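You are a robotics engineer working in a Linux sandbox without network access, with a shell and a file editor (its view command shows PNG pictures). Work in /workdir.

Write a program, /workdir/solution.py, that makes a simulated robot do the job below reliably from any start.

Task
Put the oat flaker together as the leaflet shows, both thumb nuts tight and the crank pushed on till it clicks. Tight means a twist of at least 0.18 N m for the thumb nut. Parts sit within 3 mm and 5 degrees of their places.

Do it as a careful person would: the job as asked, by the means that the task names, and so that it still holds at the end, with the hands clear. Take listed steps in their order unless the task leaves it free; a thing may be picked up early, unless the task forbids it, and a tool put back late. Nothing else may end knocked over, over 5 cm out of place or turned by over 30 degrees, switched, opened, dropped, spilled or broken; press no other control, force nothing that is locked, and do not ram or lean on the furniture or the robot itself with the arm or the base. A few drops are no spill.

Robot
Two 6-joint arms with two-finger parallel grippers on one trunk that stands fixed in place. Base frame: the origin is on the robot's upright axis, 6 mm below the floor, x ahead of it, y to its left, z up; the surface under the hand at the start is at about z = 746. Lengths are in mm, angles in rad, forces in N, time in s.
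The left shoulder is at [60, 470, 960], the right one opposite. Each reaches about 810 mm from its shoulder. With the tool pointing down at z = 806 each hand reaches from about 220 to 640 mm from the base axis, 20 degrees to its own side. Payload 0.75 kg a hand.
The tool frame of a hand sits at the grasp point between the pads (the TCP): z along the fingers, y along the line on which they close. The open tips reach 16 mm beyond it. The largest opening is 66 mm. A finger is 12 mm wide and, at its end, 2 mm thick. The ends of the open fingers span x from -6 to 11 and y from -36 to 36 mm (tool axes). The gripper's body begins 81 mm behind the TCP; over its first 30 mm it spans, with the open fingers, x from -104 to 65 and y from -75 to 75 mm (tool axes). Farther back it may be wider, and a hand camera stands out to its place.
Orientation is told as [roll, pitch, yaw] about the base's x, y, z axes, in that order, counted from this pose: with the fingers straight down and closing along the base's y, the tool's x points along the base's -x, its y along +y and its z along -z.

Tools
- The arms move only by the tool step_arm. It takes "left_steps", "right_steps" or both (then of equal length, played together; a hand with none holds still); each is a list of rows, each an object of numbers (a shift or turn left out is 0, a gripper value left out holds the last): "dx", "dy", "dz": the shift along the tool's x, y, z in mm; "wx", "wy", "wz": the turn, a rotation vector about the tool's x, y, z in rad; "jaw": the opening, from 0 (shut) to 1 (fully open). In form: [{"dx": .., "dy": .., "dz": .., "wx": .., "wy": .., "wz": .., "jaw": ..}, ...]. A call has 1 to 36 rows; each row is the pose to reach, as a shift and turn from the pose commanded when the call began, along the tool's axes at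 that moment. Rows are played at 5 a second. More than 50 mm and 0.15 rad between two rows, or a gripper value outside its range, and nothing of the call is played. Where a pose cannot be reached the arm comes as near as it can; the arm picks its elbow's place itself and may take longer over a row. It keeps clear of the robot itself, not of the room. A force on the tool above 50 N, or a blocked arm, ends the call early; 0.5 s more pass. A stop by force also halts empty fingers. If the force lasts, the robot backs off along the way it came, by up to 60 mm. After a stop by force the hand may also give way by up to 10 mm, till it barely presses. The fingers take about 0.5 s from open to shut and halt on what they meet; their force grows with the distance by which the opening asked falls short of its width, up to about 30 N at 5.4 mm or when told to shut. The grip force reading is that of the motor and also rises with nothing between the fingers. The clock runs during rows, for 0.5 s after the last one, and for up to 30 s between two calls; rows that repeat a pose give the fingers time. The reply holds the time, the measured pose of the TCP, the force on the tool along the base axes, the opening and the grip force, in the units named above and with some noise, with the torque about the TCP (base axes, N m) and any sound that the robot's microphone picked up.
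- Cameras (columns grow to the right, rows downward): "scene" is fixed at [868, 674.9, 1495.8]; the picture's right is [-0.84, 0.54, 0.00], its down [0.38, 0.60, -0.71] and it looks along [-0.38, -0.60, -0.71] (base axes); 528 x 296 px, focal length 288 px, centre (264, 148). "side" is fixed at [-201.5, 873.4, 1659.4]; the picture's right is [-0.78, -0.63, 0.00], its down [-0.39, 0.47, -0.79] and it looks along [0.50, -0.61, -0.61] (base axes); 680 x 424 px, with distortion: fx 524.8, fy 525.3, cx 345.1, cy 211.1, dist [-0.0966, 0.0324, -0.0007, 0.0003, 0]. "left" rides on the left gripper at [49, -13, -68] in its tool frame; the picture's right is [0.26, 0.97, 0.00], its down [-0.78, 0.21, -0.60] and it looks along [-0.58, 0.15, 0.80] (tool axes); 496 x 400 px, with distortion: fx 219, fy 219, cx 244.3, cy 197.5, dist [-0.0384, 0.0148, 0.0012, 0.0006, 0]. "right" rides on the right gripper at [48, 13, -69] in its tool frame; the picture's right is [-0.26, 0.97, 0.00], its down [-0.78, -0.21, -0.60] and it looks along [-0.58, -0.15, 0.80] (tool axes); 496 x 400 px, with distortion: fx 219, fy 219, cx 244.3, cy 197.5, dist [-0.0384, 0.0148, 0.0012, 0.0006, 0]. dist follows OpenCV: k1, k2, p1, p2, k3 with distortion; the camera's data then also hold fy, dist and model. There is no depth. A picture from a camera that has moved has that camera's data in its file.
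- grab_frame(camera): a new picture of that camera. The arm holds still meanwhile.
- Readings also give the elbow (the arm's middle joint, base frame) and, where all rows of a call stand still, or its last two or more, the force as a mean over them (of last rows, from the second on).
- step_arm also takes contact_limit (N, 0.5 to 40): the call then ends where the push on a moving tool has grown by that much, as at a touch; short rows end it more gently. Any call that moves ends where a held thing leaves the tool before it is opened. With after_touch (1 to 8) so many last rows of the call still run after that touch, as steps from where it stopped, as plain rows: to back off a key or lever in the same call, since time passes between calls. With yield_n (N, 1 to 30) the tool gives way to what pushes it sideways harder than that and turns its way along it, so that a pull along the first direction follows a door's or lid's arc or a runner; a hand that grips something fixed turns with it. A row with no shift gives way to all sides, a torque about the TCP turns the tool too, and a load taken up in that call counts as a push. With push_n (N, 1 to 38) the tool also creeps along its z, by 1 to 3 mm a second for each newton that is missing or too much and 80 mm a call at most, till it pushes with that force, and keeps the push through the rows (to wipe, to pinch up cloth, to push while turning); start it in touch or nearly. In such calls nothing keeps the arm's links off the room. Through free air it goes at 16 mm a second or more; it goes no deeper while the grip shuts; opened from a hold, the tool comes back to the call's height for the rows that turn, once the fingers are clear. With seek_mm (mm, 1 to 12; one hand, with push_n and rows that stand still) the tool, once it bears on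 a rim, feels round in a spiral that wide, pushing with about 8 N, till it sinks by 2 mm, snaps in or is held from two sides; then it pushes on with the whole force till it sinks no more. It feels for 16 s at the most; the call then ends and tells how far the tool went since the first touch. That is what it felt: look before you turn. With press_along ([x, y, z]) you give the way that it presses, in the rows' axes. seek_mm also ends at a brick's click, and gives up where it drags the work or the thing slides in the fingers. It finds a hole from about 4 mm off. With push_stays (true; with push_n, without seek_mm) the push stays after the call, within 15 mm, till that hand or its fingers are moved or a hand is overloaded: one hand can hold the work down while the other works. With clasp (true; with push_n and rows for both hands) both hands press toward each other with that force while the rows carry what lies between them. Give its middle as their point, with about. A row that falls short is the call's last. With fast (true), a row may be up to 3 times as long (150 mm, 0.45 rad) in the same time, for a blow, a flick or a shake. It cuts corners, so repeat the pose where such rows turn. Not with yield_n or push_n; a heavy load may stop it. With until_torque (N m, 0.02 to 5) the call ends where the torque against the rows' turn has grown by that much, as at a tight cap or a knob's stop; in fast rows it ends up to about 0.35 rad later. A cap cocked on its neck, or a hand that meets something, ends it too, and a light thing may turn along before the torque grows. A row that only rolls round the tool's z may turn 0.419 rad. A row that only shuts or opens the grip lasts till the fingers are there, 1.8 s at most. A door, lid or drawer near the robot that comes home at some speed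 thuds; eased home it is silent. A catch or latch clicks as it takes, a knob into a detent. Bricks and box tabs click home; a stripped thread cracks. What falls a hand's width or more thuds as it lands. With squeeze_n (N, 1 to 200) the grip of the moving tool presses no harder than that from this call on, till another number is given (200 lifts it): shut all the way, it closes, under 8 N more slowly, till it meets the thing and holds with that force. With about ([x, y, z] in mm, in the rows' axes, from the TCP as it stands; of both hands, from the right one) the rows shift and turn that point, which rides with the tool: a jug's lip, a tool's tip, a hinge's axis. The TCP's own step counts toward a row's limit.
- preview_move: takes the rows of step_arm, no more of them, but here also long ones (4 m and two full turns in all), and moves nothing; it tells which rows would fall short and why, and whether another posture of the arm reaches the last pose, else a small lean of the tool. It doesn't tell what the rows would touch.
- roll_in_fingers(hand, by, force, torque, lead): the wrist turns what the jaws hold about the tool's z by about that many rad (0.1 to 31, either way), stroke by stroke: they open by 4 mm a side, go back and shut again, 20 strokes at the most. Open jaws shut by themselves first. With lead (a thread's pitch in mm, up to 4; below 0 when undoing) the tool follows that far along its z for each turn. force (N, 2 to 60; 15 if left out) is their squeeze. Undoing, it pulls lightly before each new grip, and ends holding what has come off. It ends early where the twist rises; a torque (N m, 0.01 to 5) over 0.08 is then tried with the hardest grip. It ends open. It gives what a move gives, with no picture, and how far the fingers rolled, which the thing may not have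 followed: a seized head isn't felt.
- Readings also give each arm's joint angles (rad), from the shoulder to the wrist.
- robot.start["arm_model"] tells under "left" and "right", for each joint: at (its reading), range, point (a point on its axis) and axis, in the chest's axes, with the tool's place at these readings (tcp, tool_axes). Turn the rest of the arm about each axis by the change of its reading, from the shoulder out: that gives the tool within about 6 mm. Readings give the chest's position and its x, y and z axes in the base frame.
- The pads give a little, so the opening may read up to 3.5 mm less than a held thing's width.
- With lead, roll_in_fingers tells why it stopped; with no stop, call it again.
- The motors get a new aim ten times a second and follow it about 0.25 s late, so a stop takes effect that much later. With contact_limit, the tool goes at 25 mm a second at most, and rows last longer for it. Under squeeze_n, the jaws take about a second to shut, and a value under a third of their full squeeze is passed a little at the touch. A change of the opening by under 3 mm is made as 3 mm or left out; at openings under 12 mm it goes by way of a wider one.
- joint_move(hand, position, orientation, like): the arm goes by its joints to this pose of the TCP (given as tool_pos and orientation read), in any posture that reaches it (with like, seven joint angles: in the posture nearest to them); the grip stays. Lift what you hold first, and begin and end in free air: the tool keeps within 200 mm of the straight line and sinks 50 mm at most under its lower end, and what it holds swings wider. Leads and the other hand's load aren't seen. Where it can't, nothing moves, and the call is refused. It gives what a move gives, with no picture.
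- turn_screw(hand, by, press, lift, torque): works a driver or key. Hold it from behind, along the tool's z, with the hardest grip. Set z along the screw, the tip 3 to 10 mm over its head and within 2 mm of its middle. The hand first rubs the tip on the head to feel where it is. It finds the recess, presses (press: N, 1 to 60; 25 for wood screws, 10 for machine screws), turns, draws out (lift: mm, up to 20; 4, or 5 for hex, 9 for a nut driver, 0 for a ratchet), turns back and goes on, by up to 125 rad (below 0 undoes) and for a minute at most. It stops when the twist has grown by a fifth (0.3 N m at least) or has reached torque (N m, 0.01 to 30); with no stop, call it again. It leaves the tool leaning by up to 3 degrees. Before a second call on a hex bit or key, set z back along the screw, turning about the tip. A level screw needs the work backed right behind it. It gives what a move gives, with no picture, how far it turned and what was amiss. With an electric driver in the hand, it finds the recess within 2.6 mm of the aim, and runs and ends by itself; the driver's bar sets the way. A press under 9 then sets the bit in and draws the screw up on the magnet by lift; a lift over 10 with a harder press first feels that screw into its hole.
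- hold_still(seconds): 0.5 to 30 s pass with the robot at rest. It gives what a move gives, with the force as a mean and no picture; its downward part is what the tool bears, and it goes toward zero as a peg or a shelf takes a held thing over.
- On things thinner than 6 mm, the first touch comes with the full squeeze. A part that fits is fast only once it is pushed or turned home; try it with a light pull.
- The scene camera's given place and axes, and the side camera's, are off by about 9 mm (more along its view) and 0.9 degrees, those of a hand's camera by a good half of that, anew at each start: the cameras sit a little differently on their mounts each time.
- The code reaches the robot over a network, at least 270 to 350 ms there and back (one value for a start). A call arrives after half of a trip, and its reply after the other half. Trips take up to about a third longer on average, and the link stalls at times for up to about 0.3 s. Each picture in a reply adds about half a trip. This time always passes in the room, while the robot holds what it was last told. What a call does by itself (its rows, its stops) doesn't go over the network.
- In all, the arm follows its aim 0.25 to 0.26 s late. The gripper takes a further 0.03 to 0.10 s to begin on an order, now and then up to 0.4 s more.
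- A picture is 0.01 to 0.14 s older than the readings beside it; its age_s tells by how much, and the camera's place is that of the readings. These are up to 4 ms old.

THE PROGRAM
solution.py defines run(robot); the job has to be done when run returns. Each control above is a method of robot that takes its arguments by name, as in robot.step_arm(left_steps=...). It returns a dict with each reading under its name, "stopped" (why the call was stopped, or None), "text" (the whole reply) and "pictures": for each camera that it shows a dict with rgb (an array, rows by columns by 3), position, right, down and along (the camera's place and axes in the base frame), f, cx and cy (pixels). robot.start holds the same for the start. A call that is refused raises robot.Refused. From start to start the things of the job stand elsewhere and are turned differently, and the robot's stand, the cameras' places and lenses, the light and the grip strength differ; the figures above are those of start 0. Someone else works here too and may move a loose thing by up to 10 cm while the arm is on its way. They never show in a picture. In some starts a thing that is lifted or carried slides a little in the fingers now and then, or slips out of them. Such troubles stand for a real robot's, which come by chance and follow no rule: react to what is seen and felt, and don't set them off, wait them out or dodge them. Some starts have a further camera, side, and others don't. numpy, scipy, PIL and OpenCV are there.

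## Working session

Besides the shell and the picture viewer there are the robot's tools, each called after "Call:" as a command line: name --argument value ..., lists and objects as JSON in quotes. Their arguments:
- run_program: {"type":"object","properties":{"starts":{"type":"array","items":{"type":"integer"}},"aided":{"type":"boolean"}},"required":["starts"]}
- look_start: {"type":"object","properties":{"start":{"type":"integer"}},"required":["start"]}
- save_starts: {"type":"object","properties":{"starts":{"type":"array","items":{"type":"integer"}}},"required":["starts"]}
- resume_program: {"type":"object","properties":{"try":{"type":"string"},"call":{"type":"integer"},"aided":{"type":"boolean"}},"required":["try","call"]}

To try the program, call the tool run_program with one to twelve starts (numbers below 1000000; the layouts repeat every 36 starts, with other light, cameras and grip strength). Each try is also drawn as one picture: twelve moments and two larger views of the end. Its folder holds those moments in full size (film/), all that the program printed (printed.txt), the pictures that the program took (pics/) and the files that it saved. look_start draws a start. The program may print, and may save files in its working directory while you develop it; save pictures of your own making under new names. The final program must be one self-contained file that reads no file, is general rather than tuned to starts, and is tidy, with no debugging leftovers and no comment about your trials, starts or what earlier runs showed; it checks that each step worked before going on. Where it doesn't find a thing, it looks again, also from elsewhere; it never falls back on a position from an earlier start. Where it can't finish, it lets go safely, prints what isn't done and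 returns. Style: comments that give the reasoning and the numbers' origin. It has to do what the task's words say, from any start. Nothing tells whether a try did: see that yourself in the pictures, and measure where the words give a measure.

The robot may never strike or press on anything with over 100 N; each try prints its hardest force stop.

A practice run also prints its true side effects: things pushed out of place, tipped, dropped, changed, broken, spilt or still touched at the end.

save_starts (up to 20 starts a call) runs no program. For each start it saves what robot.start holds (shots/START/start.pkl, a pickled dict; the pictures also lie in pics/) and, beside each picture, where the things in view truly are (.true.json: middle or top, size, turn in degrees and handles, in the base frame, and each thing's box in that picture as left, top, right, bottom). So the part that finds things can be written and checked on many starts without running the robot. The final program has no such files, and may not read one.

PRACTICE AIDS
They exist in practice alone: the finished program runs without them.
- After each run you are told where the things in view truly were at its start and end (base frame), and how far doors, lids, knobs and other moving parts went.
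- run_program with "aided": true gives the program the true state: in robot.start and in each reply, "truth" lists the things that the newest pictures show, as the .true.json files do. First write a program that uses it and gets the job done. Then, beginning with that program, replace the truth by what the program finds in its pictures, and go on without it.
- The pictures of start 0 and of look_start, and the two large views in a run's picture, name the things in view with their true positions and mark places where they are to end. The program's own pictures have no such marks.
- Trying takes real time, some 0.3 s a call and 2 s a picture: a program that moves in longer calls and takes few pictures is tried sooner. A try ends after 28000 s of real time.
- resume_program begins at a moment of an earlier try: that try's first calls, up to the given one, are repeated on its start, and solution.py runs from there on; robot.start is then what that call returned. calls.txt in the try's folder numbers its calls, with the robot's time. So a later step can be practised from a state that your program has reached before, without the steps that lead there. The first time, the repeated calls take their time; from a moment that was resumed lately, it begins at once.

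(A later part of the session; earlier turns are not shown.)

View /tmp/nut1031.png

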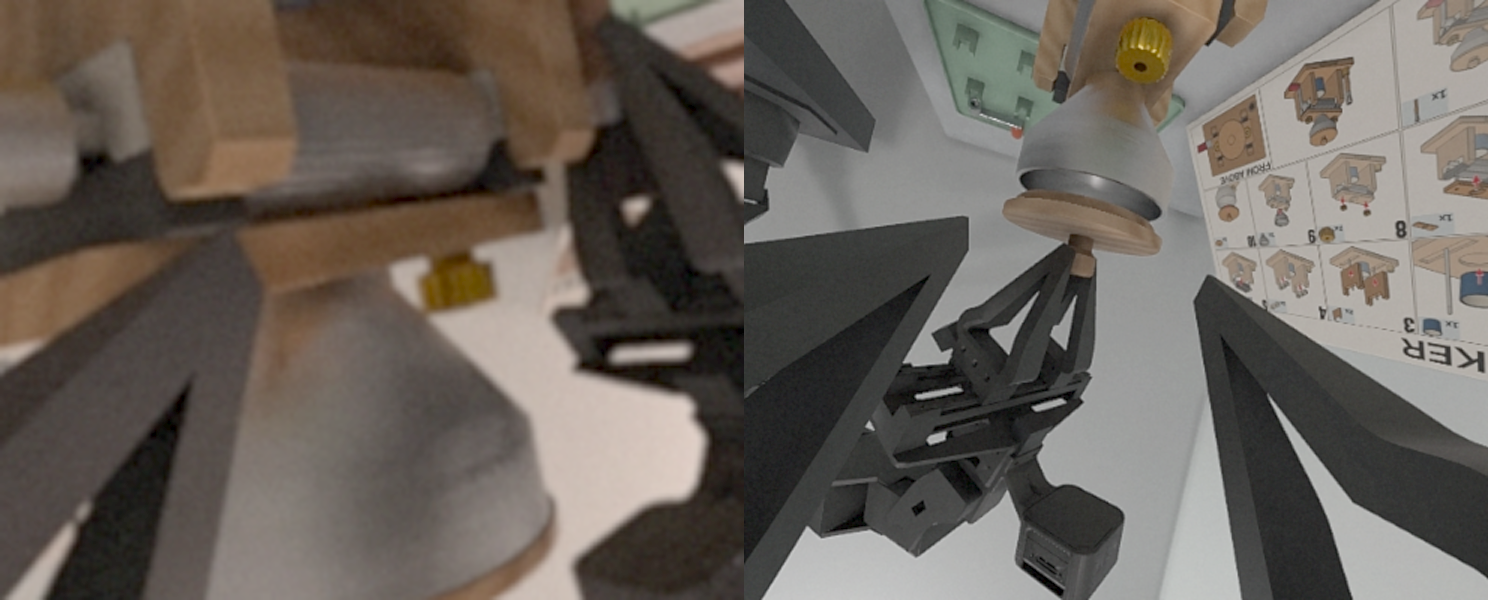

